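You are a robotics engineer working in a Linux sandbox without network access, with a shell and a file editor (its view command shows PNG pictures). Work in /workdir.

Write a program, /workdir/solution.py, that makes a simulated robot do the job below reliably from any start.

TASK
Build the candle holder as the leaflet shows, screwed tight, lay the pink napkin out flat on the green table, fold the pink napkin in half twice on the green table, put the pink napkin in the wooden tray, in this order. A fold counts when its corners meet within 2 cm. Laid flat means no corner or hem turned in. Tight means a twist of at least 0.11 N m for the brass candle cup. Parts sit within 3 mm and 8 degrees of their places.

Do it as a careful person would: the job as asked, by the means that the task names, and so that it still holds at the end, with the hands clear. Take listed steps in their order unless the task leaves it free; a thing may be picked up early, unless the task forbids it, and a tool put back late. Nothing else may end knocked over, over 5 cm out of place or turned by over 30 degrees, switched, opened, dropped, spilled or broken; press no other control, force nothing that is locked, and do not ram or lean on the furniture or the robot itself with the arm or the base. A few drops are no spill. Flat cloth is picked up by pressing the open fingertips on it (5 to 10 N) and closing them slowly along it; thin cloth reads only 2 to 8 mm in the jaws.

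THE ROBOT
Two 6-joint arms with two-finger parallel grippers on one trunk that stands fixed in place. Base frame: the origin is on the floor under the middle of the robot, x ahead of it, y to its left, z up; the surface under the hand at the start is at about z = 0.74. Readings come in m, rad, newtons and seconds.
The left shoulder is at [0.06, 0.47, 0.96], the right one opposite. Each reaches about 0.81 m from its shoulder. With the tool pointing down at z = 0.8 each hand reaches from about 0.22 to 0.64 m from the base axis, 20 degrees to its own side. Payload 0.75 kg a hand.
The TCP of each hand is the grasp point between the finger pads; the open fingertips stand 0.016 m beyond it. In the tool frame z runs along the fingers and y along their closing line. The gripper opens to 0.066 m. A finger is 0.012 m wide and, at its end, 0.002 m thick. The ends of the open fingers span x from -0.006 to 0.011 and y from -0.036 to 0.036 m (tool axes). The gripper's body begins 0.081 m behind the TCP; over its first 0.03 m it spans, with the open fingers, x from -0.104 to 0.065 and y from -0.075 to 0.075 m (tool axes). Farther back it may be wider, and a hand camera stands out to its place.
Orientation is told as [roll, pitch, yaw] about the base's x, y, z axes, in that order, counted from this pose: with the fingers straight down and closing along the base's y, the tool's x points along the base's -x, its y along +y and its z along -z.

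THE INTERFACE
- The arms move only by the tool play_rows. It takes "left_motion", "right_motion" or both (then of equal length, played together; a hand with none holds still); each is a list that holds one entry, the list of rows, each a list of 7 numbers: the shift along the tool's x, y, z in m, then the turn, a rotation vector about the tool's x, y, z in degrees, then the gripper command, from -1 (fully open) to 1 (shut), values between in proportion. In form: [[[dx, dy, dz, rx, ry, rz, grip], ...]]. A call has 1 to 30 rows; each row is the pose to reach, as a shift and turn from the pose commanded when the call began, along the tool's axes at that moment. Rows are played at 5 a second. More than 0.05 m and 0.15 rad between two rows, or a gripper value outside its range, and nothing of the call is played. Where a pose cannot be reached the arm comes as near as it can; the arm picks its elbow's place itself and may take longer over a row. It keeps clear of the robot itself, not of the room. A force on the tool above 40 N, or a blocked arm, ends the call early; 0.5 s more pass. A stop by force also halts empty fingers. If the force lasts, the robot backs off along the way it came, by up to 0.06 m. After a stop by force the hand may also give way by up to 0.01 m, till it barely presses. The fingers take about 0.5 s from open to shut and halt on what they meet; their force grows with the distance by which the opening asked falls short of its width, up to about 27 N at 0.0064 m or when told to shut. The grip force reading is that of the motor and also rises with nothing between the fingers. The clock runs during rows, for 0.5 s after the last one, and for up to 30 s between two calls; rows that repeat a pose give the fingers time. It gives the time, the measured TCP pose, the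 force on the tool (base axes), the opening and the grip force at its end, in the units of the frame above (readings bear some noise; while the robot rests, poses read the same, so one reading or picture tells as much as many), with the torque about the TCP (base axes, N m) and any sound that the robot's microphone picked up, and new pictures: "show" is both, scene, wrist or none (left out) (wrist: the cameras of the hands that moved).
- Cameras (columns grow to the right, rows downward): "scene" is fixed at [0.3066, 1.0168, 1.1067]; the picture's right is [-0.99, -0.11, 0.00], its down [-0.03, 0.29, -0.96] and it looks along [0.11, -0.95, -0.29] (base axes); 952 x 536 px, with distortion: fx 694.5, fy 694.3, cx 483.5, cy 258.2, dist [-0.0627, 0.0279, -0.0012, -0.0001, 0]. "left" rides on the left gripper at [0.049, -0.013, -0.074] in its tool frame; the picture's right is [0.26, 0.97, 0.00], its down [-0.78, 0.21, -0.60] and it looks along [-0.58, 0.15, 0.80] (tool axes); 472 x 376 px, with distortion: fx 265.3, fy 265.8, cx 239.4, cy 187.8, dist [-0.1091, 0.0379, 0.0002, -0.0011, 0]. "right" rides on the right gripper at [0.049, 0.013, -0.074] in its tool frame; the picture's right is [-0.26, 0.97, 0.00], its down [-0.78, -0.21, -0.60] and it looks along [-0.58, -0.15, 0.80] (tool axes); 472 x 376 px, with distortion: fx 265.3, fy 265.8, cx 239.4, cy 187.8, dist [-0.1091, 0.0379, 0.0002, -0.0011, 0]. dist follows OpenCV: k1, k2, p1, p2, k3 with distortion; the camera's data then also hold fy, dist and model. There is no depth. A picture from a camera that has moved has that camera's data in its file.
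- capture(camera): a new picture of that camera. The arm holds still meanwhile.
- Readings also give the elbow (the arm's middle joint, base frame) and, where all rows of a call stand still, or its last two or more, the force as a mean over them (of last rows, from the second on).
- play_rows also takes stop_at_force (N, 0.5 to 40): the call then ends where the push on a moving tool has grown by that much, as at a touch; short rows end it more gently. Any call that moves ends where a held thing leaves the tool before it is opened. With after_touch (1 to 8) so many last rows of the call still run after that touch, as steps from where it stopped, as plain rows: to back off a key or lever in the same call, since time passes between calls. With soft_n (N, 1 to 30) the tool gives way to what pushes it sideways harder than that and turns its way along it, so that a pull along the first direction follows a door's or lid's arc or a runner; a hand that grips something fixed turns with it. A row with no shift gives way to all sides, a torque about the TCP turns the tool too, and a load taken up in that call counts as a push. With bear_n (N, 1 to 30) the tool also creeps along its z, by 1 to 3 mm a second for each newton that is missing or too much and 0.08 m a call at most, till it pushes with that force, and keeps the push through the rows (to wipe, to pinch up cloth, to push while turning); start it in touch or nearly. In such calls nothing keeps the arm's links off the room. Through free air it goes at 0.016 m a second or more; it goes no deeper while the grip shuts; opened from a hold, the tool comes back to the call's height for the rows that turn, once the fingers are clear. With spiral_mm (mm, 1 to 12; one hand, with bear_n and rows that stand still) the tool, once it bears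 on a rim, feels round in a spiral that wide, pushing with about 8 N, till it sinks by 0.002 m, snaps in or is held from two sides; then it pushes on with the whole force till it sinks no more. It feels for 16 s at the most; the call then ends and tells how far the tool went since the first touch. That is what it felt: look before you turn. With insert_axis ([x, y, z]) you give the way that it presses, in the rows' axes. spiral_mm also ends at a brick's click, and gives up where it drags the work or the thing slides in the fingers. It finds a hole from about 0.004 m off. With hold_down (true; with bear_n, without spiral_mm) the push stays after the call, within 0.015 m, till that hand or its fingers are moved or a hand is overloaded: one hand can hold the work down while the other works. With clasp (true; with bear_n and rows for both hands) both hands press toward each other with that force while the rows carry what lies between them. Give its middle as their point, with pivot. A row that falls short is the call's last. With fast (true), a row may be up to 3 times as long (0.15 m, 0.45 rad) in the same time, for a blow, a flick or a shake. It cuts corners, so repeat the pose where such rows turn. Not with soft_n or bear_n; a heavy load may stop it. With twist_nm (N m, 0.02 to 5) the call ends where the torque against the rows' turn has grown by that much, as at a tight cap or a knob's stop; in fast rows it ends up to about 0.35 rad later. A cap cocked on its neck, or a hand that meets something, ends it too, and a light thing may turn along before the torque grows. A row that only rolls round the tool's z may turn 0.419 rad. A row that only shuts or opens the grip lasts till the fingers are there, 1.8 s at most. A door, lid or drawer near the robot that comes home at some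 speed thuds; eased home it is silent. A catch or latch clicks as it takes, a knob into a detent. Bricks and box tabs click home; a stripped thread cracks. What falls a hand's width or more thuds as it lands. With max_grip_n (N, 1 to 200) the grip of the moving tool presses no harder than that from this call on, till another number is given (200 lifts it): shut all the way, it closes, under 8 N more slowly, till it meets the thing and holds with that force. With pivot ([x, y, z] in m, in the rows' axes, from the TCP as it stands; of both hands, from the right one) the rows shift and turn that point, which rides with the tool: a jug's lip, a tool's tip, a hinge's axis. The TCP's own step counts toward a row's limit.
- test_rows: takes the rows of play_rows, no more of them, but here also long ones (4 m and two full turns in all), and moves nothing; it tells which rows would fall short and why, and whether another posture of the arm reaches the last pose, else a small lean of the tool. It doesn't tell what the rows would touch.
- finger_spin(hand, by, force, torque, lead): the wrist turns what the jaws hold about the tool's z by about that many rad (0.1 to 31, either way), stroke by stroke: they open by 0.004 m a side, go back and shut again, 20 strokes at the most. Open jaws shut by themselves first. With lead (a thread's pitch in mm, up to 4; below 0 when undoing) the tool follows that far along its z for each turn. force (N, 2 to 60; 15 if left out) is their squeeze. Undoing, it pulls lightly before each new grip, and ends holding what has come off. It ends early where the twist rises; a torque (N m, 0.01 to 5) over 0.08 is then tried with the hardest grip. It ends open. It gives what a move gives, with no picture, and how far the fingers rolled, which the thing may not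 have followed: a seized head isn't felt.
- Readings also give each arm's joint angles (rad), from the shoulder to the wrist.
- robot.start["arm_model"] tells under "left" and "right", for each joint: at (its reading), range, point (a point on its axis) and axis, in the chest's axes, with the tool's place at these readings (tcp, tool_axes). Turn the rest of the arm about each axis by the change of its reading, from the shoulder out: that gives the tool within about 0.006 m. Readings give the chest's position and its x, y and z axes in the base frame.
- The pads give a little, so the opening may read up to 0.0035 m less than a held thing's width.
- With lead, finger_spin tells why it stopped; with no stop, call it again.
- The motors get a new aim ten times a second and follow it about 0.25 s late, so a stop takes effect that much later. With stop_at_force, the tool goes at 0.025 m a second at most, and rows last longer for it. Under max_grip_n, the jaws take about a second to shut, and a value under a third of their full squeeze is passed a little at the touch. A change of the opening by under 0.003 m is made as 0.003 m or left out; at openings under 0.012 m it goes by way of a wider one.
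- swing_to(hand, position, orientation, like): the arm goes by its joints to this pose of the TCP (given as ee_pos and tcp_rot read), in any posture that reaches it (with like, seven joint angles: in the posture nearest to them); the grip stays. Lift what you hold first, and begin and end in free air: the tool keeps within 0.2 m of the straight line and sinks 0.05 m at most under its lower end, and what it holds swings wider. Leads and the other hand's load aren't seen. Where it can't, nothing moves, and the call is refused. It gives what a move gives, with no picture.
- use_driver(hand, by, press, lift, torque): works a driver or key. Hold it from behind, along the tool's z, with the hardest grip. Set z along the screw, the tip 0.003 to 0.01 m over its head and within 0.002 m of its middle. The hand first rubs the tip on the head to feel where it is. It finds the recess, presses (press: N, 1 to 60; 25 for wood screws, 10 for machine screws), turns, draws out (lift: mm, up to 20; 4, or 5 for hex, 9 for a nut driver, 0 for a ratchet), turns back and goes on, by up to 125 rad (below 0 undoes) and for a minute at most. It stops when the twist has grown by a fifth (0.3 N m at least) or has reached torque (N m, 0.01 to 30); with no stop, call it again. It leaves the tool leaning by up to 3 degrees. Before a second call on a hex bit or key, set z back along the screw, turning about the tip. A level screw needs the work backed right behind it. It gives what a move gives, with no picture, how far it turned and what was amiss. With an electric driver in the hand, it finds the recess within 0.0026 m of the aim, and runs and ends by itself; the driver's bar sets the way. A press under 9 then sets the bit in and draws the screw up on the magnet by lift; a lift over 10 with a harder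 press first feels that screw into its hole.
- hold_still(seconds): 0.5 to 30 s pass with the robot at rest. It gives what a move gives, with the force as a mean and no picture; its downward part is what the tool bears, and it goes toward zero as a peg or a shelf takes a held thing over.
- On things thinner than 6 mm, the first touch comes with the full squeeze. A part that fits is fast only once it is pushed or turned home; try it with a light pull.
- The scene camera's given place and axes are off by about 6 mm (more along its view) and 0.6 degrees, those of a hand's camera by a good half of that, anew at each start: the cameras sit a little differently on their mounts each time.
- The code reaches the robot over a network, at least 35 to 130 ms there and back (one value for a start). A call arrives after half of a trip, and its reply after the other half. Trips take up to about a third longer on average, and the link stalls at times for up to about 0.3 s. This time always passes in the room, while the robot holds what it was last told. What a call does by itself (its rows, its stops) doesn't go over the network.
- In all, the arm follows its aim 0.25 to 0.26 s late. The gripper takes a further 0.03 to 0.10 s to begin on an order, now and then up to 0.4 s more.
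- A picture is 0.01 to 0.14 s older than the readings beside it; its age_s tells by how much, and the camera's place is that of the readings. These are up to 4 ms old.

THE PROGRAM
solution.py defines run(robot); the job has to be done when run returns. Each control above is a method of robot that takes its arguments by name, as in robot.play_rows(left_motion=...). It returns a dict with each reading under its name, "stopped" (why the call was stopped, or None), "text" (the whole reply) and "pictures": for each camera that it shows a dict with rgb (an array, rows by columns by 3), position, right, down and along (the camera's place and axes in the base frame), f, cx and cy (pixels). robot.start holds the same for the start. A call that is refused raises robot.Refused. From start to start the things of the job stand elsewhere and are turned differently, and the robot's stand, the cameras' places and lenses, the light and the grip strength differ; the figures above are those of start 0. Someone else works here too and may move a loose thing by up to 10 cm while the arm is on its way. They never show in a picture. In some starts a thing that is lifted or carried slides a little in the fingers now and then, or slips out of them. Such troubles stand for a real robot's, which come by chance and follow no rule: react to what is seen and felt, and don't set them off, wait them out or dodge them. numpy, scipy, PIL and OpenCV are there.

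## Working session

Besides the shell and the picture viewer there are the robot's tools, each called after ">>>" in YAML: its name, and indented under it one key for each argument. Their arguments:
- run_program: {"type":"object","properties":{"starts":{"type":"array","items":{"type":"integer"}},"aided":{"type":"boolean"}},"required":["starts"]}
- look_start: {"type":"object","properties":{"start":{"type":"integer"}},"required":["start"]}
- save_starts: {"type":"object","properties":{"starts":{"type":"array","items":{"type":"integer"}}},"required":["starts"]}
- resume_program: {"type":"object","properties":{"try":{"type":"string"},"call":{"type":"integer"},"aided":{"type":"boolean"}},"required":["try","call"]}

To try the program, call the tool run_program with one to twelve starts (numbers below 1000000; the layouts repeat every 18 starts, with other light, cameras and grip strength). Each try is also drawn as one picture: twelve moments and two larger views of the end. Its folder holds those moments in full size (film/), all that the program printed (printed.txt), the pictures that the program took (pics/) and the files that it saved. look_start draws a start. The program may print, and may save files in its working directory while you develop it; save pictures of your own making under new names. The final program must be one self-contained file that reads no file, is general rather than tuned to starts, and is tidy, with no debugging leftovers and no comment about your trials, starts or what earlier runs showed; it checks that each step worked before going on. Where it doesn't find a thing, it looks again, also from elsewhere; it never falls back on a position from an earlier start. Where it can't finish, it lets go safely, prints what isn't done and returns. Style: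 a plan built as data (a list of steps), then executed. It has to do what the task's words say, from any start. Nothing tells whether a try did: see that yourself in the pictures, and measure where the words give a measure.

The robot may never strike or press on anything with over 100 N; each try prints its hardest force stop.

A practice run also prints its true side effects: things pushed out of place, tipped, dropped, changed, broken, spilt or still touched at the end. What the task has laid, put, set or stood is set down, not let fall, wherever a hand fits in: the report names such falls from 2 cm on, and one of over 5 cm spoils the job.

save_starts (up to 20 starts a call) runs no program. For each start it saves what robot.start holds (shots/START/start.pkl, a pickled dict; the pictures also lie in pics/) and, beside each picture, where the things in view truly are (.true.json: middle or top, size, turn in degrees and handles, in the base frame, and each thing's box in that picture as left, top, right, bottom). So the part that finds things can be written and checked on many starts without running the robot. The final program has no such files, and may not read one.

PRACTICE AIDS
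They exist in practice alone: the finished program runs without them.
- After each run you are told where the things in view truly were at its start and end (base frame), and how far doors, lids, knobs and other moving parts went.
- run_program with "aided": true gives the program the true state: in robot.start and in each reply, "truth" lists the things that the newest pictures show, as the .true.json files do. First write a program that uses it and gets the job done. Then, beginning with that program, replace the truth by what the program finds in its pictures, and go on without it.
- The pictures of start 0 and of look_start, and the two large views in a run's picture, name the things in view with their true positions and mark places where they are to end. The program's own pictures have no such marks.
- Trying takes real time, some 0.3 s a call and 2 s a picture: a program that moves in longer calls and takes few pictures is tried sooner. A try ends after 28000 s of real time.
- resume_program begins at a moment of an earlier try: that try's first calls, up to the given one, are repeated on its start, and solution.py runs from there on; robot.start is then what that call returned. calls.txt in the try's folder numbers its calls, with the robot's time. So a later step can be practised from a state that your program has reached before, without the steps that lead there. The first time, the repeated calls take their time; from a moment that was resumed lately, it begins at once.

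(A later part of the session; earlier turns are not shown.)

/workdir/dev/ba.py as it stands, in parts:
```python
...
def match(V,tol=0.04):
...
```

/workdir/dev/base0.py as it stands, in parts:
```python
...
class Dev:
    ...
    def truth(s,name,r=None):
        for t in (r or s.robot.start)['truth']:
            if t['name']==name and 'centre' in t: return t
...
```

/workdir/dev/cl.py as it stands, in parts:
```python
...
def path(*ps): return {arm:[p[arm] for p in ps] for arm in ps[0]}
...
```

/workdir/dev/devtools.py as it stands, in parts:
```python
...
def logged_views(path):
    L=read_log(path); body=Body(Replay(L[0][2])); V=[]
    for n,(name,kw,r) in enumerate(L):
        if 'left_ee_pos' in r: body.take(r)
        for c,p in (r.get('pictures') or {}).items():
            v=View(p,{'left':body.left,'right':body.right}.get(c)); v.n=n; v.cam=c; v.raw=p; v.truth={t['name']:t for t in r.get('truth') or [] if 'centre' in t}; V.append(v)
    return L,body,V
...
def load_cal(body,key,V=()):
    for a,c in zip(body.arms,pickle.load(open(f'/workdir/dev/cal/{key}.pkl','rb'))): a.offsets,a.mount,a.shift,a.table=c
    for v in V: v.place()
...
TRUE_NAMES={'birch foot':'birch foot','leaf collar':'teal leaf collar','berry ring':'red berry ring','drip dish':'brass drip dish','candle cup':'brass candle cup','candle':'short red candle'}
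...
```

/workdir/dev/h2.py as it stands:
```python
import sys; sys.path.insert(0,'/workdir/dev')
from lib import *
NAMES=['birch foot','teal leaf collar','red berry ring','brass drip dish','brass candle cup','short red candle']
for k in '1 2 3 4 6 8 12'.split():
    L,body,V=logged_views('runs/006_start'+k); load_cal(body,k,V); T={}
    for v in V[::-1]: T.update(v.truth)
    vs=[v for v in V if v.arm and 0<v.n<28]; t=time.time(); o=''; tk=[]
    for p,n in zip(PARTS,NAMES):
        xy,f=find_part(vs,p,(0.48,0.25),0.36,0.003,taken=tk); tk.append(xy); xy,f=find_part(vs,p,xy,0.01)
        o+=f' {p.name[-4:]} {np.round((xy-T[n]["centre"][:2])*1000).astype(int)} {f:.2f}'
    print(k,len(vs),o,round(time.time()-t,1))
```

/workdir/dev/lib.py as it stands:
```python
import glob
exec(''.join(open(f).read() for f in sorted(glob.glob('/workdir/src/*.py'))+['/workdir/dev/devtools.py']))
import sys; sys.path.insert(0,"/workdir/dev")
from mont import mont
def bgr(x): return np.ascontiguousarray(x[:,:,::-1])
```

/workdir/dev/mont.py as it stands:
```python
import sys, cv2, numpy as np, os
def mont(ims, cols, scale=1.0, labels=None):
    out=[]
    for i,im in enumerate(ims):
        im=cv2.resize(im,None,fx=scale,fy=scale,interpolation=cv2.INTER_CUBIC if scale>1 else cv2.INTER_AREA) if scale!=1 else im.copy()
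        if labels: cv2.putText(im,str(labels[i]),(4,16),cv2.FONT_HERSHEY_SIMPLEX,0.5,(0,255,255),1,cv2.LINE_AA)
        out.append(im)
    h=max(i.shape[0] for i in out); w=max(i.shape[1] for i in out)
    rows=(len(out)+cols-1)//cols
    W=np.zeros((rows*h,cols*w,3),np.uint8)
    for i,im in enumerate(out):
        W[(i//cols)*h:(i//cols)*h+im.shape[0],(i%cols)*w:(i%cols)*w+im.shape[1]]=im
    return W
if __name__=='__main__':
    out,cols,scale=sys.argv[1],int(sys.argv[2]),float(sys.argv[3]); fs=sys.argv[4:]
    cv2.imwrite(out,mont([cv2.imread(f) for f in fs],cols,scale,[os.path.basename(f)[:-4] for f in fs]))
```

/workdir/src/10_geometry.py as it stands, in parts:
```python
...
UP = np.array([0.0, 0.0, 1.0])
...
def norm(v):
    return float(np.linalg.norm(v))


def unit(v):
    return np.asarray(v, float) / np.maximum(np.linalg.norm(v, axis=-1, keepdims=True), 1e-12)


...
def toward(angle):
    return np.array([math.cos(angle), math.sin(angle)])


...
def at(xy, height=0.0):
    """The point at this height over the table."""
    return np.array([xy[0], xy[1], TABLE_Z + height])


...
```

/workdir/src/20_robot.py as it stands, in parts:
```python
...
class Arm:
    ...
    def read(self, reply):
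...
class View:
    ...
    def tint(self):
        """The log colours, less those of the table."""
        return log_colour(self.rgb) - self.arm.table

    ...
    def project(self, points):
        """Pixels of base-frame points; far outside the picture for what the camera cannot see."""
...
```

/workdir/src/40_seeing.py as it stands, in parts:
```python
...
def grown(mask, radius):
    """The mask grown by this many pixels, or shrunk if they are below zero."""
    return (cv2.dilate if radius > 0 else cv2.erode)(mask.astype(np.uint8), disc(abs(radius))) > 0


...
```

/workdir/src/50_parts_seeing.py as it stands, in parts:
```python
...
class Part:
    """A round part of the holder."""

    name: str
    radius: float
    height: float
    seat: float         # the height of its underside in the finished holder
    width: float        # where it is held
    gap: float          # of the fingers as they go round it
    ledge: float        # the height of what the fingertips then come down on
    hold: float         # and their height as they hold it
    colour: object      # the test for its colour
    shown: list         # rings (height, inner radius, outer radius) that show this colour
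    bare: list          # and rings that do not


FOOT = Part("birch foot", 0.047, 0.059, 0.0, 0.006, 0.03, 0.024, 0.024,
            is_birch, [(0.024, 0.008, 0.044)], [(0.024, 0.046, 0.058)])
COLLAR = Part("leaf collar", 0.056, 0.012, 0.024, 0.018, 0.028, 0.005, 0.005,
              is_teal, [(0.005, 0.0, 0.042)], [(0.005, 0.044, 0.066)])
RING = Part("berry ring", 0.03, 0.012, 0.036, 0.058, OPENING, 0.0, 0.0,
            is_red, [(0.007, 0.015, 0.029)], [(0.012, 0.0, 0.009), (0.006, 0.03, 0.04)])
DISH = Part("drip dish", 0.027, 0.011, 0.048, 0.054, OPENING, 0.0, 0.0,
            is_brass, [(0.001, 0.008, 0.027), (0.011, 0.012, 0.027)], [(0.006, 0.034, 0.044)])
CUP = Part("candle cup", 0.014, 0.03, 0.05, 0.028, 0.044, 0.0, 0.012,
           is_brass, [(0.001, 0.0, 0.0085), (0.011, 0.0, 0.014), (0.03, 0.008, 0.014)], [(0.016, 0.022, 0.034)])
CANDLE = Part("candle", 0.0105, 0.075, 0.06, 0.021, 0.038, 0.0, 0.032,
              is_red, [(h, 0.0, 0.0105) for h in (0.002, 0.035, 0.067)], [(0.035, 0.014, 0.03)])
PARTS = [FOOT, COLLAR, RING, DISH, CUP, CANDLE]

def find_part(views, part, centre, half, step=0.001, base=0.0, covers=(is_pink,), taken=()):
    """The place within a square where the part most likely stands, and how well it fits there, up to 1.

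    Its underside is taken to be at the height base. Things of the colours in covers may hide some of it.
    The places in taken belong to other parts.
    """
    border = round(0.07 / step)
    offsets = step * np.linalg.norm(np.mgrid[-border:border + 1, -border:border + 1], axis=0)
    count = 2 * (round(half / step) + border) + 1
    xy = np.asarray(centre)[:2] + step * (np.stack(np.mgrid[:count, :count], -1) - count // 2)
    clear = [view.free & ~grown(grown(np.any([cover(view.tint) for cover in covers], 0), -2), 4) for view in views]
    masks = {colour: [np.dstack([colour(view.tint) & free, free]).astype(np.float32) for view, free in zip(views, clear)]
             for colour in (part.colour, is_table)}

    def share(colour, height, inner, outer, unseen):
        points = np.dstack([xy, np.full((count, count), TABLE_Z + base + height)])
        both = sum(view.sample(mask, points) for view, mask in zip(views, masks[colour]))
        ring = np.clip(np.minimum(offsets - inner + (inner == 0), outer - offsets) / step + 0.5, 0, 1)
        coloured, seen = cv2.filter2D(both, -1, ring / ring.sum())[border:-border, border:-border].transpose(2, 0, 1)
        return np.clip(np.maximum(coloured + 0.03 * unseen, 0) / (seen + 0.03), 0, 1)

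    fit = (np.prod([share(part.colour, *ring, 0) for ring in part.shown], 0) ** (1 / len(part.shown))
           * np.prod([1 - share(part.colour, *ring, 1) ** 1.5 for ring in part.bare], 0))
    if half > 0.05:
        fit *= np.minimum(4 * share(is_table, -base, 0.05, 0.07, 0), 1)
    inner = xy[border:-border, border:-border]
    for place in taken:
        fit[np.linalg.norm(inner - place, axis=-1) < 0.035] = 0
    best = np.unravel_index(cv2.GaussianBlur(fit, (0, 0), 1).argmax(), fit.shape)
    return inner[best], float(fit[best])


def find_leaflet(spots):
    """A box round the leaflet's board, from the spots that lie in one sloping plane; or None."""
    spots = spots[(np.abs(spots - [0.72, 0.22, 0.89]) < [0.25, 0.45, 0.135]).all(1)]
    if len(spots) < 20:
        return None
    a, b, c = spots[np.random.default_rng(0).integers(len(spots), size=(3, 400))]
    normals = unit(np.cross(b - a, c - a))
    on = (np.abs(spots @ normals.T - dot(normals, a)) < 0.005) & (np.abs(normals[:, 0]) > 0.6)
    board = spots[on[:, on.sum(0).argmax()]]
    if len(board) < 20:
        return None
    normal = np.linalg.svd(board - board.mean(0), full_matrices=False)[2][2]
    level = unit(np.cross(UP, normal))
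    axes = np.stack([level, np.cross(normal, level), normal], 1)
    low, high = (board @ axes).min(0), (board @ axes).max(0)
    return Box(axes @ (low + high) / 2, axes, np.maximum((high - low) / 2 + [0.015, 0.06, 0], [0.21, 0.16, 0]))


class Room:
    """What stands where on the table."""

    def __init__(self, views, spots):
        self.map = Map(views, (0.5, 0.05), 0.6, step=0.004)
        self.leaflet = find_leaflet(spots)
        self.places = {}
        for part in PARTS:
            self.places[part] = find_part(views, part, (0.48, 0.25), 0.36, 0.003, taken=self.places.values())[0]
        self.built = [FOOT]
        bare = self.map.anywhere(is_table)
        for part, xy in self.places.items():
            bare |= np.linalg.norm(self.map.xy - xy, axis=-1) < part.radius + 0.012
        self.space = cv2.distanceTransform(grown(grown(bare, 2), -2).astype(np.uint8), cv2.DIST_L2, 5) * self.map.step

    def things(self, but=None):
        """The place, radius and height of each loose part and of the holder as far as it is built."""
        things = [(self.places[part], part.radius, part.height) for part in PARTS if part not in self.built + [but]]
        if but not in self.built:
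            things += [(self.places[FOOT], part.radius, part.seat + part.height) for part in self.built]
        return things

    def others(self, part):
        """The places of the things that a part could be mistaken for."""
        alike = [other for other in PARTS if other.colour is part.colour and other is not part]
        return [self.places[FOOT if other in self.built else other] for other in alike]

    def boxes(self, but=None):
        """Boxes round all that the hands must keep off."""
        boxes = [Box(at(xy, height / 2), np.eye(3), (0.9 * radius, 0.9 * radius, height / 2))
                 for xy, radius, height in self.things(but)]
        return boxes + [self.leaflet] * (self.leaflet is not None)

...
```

```bash
cd /workdir && python3 - <<'E'
p='src/50_parts_seeing.py'; s=open(p).read()
s=s.replace('''    bare: list          # and rings that do not

''','''    bare: list          # and rings that do not
    profile: list = ()  # heights and radii, if it can fall over

    @property
    def patch(self):
        """A looser shape that fits the part whether it stands or lies."""
        if not self.profile:
            return self
        return dataclasses.replace(self, shown=[(self.radius, 0.0, 0.7 * self.radius)],
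                                   bare=[(self.radius, self.height / 2 + 0.009, self.height / 2 + 0.02)])

''')
s=s.replace('''0.028, 0.044, 0.0, 0.012,
           is_brass, [(0.001, 0.0, 0.0085), (0.011, 0.0, 0.014), (0.03, 0.008, 0.014)], [(0.016, 0.022, 0.034)])''','''0.028, 0.044, 0.0, 0.015,
           is_brass, [(0.001, 0.0, 0.0085), (0.011, 0.0, 0.014), (0.03, 0.008, 0.014)], [(0.016, 0.022, 0.034)],
           [(0.0, 0.008), (0.0099, 0.008), (0.01, 0.014), (0.03, 0.014)])''')
s=s.replace('''for h in (0.002, 0.035, 0.067)], [(0.035, 0.014, 0.03)])''','''for h in (0.022, 0.045, 0.067)], [(0.055, 0.014, 0.03)],
              [(0.0, 0.009), (0.0015, 0.0105), (0.067, 0.0105), (0.072, 0.007), (0.075, 0.002)])''')
s=s.replace('''def find_part(views, part, centre, half, step=0.001, base=0.0, covers=(is_pink,), taken=()):''','''def silhouette(view, foot, axis, profile):
    """The pixels that a round thing with this profile covers."""
    first = unit(np.cross(axis, [0.6, 0.48, 0.64]))
    angles = np.linspace(0, 2 * math.pi, 20, endpoint=False)[:, None]
    circle = np.cos(angles) * first + np.sin(angles) * np.cross(axis, first)
    pixels = view.project([foot + height * axis + radius * circle for height, radius in profile])
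    mask = np.zeros(view.rgb.shape[:2], np.uint8)
    if pixels.min() > -2000:
        for pair in zip(pixels, pixels[1:]):
            cv2.fillConvexPoly(mask, cv2.convexHull(np.round(16 * np.concatenate(pair)).astype(np.int32)), 1, shift=4)
    return mask > 0


def open_to_view(view, covers, others):
    """The pixels that show no finger, nothing of the covers' colours and none of the other things."""
    hidden = grown(grown(np.any([cover(view.tint) for cover in covers], 0), -2), 4)
    for xy, radius, height in others:
        hidden |= silhouette(view, at(xy), UP, [(0, radius + 0.006), (height + 0.003, radius + 0.006)])
    return view.free & ~hidden


def find_part(views, part, centre, half, step=0.001, base=0.0, covers=(is_pink,), others=()):''')
s=s.replace("    The places in taken belong to other parts.\n","    Others, each with its place, radius and height, are not to be mistaken for it.\n")
s=s.replace("    clear = [view.free & ~grown(grown(np.any([cover(view.tint) for cover in covers], 0), -2), 4) for view in views]","    clear = [open_to_view(view, covers, others) for view in views]")
old=s[s.index("    inner = xy[border:-border"):s.index("def find_leaflet")]
s=s.replace(old,'''    best = np.unravel_index(cv2.GaussianBlur(fit, (0, 0), 1).argmax(), fit.shape)
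    return xy[border:, border:][best], float(fit[best])


def find_stance(views, part, near, others=()):
    """How a part that can fall over stands or lies near a place: its middle's place, its axis, and the fit."""
    clear = [open_to_view(view, (is_pink,), others) & silhouette(view, at(near), UP, [(0, 0.06), (part.height, 0.06)])
             for view in views]
    coloured = [grown(grown(part.colour(view.tint), 2), -2) & free for view, free in zip(views, clear)]

    def pose(guess, lying):
        axis = np.r_[toward(guess[2] / part.height * 2), 0] if lying else UP
        return (at(guess, part.radius) - axis * part.height / 2 if lying else at(guess)), axis

    def overlap(guess, lying):
        drawn = [silhouette(view, *pose(guess, lying), part.profile) & free for view, free in zip(views, clear)]
        return np.mean([np.count_nonzero(a & b) / max(np.count_nonzero(a | b), 1) for a, b in zip(drawn, coloured)])

    def refined(guess, lying):
        fit, ways = overlap(guess, lying), np.r_[np.eye(3)[:2 + lying], -np.eye(3)[:2 + lying]]
        for step in (0.012, 0.006, 0.003, 0.0015, 0.0007):
            while (best := max((overlap(guess + step * way, lying), k) for k, way in enumerate(ways)))[0] > fit:
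                fit, guess = best[0], guess + step * ways[best[1]]
        return guess[:2], pose(guess, lying)[1], fit

    stances = [refined(np.r_[near, angle * part.height / 2], True) for angle in np.arange(6) * math.pi / 3]
    return max(stances + [refined(np.r_[near, 0], False)], key=lambda stance: stance[2])


''')
s=s.replace('''        self.places = {}
        for part in PARTS:
            self.places[part] = find_part(views, part, (0.48, 0.25), 0.36, 0.003, taken=self.places.values())[0]
        self.built = [FOOT]
''','''        self.places, self.built = {}, [FOOT]
        for part in PARTS:
            self.places[part] = find_part(views, part, (0.48, 0.25), 0.36, 0.003, others=self.others(part))[0]
''')
old=s[s.index("    def others(self, part):"):s.index("    def boxes(self")]
s=s.replace(old,'''    def others(self, part):
        """The place, radius and height of the things that a part could be mistaken for."""
        alike = [other for other in self.places if other.colour is part.colour and other is not part]
        return [(self.places[FOOT], other.radius, other.seat + other.height) if other in self.built
                else (self.places[other], other.radius, other.height) for other in alike]

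''')
open(p,'w').write(s)
p='dev/h2.py'; s=open(p).read()
s=s.replace("taken=tk); tk.append(xy);","others=[t[1] for t in tk if t[0].colour is p.colour]); tk.append((p,(xy,p.radius,p.height)));")
open(p,'w').write(s)
E
cat > dev/g2.py <<'E'
import sys; sys.path.insert(0,'/workdir/dev')
from lib import *
import re
for run in ('036_start0','036_start3','036_start17','036_start10'):
    L,body,V=logged_views('runs/'+run); load_cal(body,run.split('start')[1],V)
    byn={v.n:v for v in V if v.arm}
    lines=open('runs/'+run+'/dev.txt').read().split('\n'); n=0; prev=None
    for l in lines:
        m=re.match(r'\s+\[(\d+)\] capture',l)
        if m: prev,n=n,int(m[1])
        if l.startswith('W near candle'):
            part=CUP if 'cup' in l else CANDLE; vs=[byn[prev],byn[n]]; T=vs[1].truth[TRUE_NAMES[part.name]]
            t=time.time(); xy,f=find_part(vs[:1],part.patch,T['centre'],0.03)
            m,ax,fit=find_stance(vs,part,xy)
            print(run,n,part.name,xy-T['centre'][:2],round(f,2),m-T['centre'][:2],ax,round(fit,3),T['yaw'],T['tilt'],round(time.time()-t,1))
E
python3 dev/g2.py; python3 dev/h2.py
```

```text
036_start0 160 candle cup [-0.003 -0.007] 0.97 [-0.003  -0.0047] [0. 0. 1.] 0.795 -61.0 0 0.5
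036_start0 178 candle cup [-0.001 -0.002] 0.97 [-0.004 -0.005] [0.6212 0.7837 0.    ] 0.833 -42.0 91 0.4
036_start3 231 candle cup [ 0.007 -0.005] 0.97 [ 0.0056 -0.0027] [0. 0. 1.] 0.803 110.0 0 0.4
036_start3 359 candle [ 0.001 -0.002] 0.97 [ 0.0062 -0.0012] [0.9713 0.2377 0.    ] 0.853 -76.0 90 0.6
036_start3 373 candle [-0.001 -0.003] 0.97 [ 0.0065 -0.0015] [0.9756 0.2195 0.    ] 0.854 -76.0 90 0.5
036_start3 387 candle [-0.002 -0.003] 0.97 [ 0.0062 -0.0015] [0.9762 0.2169 0.    ] 0.852 -76.0 90 0.7
036_start17 181 candle cup [-0.002 -0.003] 0.97 [-0.002  -0.0045] [-0.411   0.9116  0.    ] 0.799 158.0 0 0.5
036_start17 263 candle [ 0.005 -0.006] 0.97 [-0.0085 -0.0015] [0. 0. 1.] 0.676 89.0 0 0.6
036_start10 172 candle cup [0.01  0.002] 0.96 [-0.0012 -0.0017] [0. 0. 1.] 0.887 -62.0 0 0.6
1 15  foot [ 6 -2] 0.91 llar [ 6 -1] 0.92 ring [ 5 -3] 0.84 dish [10 -1] 0.82  cup [ 6 -2] 0.75 ndle [ 3 -2] 0.80 12.4
2 15  foot [ 0 -3] 0.91 llar [ 1 -2] 0.93 ring [-3 -4] 0.78 dish [-1 -2] 0.89  cup [ 2 -3] 0.69 ndle [ 0 -4] 0.76 11.9
3 15  foot [ 5 -3] 0.90 llar [ 5 -1] 0.94 ring [ 3 -2] 0.75 dish [ 4 -1] 0.89  cup [ 5 -2] 0.77 ndle [ 4 -2] 0.79 13.6
4 15  foot [-7  4] 0.89 llar [-6  3] 0.92 ring [-9  5] 0.75 dish [-5  4] 0.91  cup [-5  5] 0.70 ndle [-7  5] 0.79 13.9
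6 15  foot [-2  0] 0.91 llar [0 3] 0.92 ring [-4 -3] 0.65 dish [-2  0] 0.91  cup [-1  1] 0.79 ndle [-3  0] 0.73 12.9
8 15  foot [2 1] 0.93 llar [2 1] 0.93 ring [0 1] 0.79 dish [1 0] 0.88  cup [3 0] 0.88 ndle [3 0] 0.82 13.8
12 15  foot [-4  0] 0.93 llar [-2  2] 0.94 ring [-3  0] 0.86 dish [-3  1] 0.86  cup [-4  1] 0.80 ndle [-4  1] 0.79 12.7
```

```bash
cd /workdir && cat > dev/g3.py <<'E'
import sys; sys.path.insert(0,'/workdir/dev')
from lib import *
ims=[]
for run,n,part in (('036_start0',160,CUP),('036_start0',178,CUP),('036_start3',359,CANDLE),('036_start17',181,CUP),('036_start17',263,CANDLE)):
    L,body,V=logged_views('runs/'+run); load_cal(body,run.split('start')[1],V)
    v=[v for v in V if v.arm and v.n==n][0]; T=v.truth[TRUE_NAMES[part.name]]
    m,ax,fit=find_stance([v],part,np.array(T['centre'][:2])); print(m,ax,fit)
    foot=at(m) if ax[2] else at(m,part.radius)-ax*part.height/2
    im=bgr(v.rgb); im=cv2.resize(im,None,fx=2,fy=2)
    for mk,c in ((silhouette(v,foot,ax,part.profile),(255,0,0)),(grown(grown(part.colour(v.tint),2),-2),(255,255,255))):
        cs=cv2.findContours(cv2.resize(mk.astype(np.uint8),None,fx=2,fy=2,interpolation=0),cv2.RETR_LIST,1)[0]; cv2.drawContours(im,cs,-1,c,1)
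    c=(2*v.project(T['centre'])).astype(int); im=np.pad(im,((170,170),(170,170),(0,0)))
    ims.append(im[c[1]:c[1]+340,c[0]+50:c[0]+290])
cv2.imwrite('v/a.png',np.hstack(ims))
E
python3 dev/g3.py
```

```text
[0.4555 0.3042] [-0.626   0.7798  0.    ] 0.8266629864752967
[0.4695 0.3245] [0.5844 0.8115 0.    ] 0.826049943246311
[0.502  0.3992] [0.9685 0.2488 0.    ] 0.8706166868198307
[0.4743 0.1078] [-0.9667 -0.2561  0.    ] 0.8325560737286254
[0.4   0.168] [0. 0. 1.] 0.6776236429433052
```

View /workdir/v/a.png

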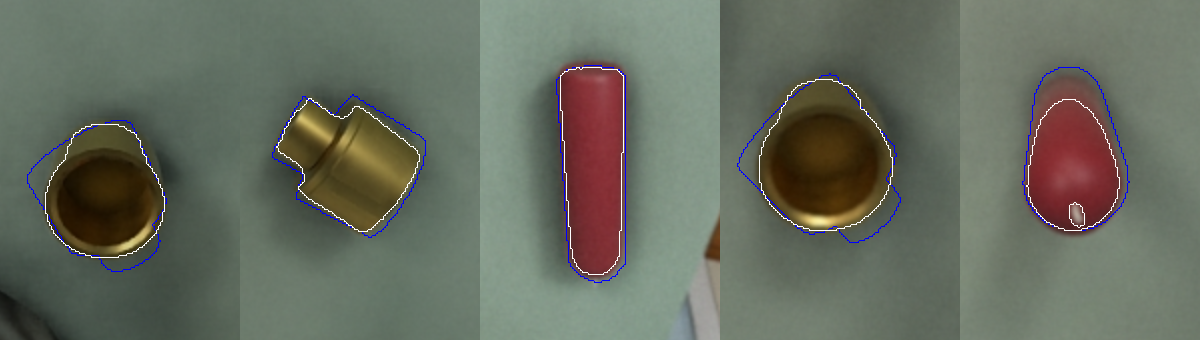

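```bash
cd /workdir && python3 - <<'E'
p='src/50_parts_seeing.py'; s=open(p).read()
s=s.replace('''    coloured = [grown(grown(part.colour(view.tint), 2), -2) & free for view, free in zip(views, clear)]
''','''    coloured = [grown(part.colour(view.tint), 12) & (np.linalg.norm(view.tint[..., :2], axis=-1) > 0.14) for view in views]
    coloured = [grown(grown(mask, 3), -3) & free for mask, free in zip(coloured, clear)]
''')
open(p,'w').write(s)
E
sed -i 's/grown(grown(part.colour(v.tint),2),-2)/grown(part.colour(v.tint),12)\&(np.linalg.norm(v.tint[...,:2],axis=-1)>0.14)/' dev/g3.py; python3 dev/g3.py; sed -i 's/m,ax,fit=find_stance(vs,part,xy)/m,ax,fit=find_stance(vs[:1],part,xy)/' dev/g2.py; python3 dev/g2.py
```

```text
[0.4533 0.3103] [0. 0. 1.] 0.8490803728898967
[0.4695 0.3237] [0.6625 0.7491 0.    ] 0.9116161616161617
[0.5005 0.3985] [0.9713 0.2377 0.    ] 0.9413073713490959
[0.4682 0.1092] [0. 0. 1.] 0.9039026437263953
[0.4015 0.1672] [0. 0. 1.] 0.9613077384523095
036_start0 160 candle cup [-0.003 -0.007] 0.97 [-0.003  -0.0047] [0. 0. 1.] 0.759 -61.0 0 0.2
036_start0 178 candle cup [-0.001 -0.002] 0.97 [-0.004 -0.005] [0.6621 0.7494 0.    ] 0.943 -42.0 91 0.2
036_start3 231 candle cup [ 0.007 -0.005] 0.97 [ 0.0055 -0.002 ] [0. 0. 1.] 0.924 110.0 0 0.2
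036_start3 359 candle [ 0.001 -0.002] 0.97 [ 0.004  -0.0013] [0.973  0.2307 0.    ] 0.942 -76.0 90 0.2
036_start3 373 candle [-0.001 -0.003] 0.97 [ 0.0035 -0.0015] [0.973  0.2307 0.    ] 0.931 -76.0 90 0.2
036_start3 387 candle [-0.002 -0.003] 0.97 [ 0.004  -0.0015] [0.9713 0.2377 0.    ] 0.938 -76.0 90 0.2
036_start17 181 candle cup [-0.002 -0.003] 0.97 [-0.0058 -0.0015] [0. 0. 1.] 0.926 158.0 0 0.2
036_start17 263 candle [ 0.005 -0.006] 0.97 [-0.007  -0.0015] [0. 0. 1.] 0.955 89.0 0 0.2
036_start10 172 candle cup [0.01  0.002] 0.96 [-0.0005 -0.0017] [0. 0. 1.] 0.976 -62.0 0 0.2
```

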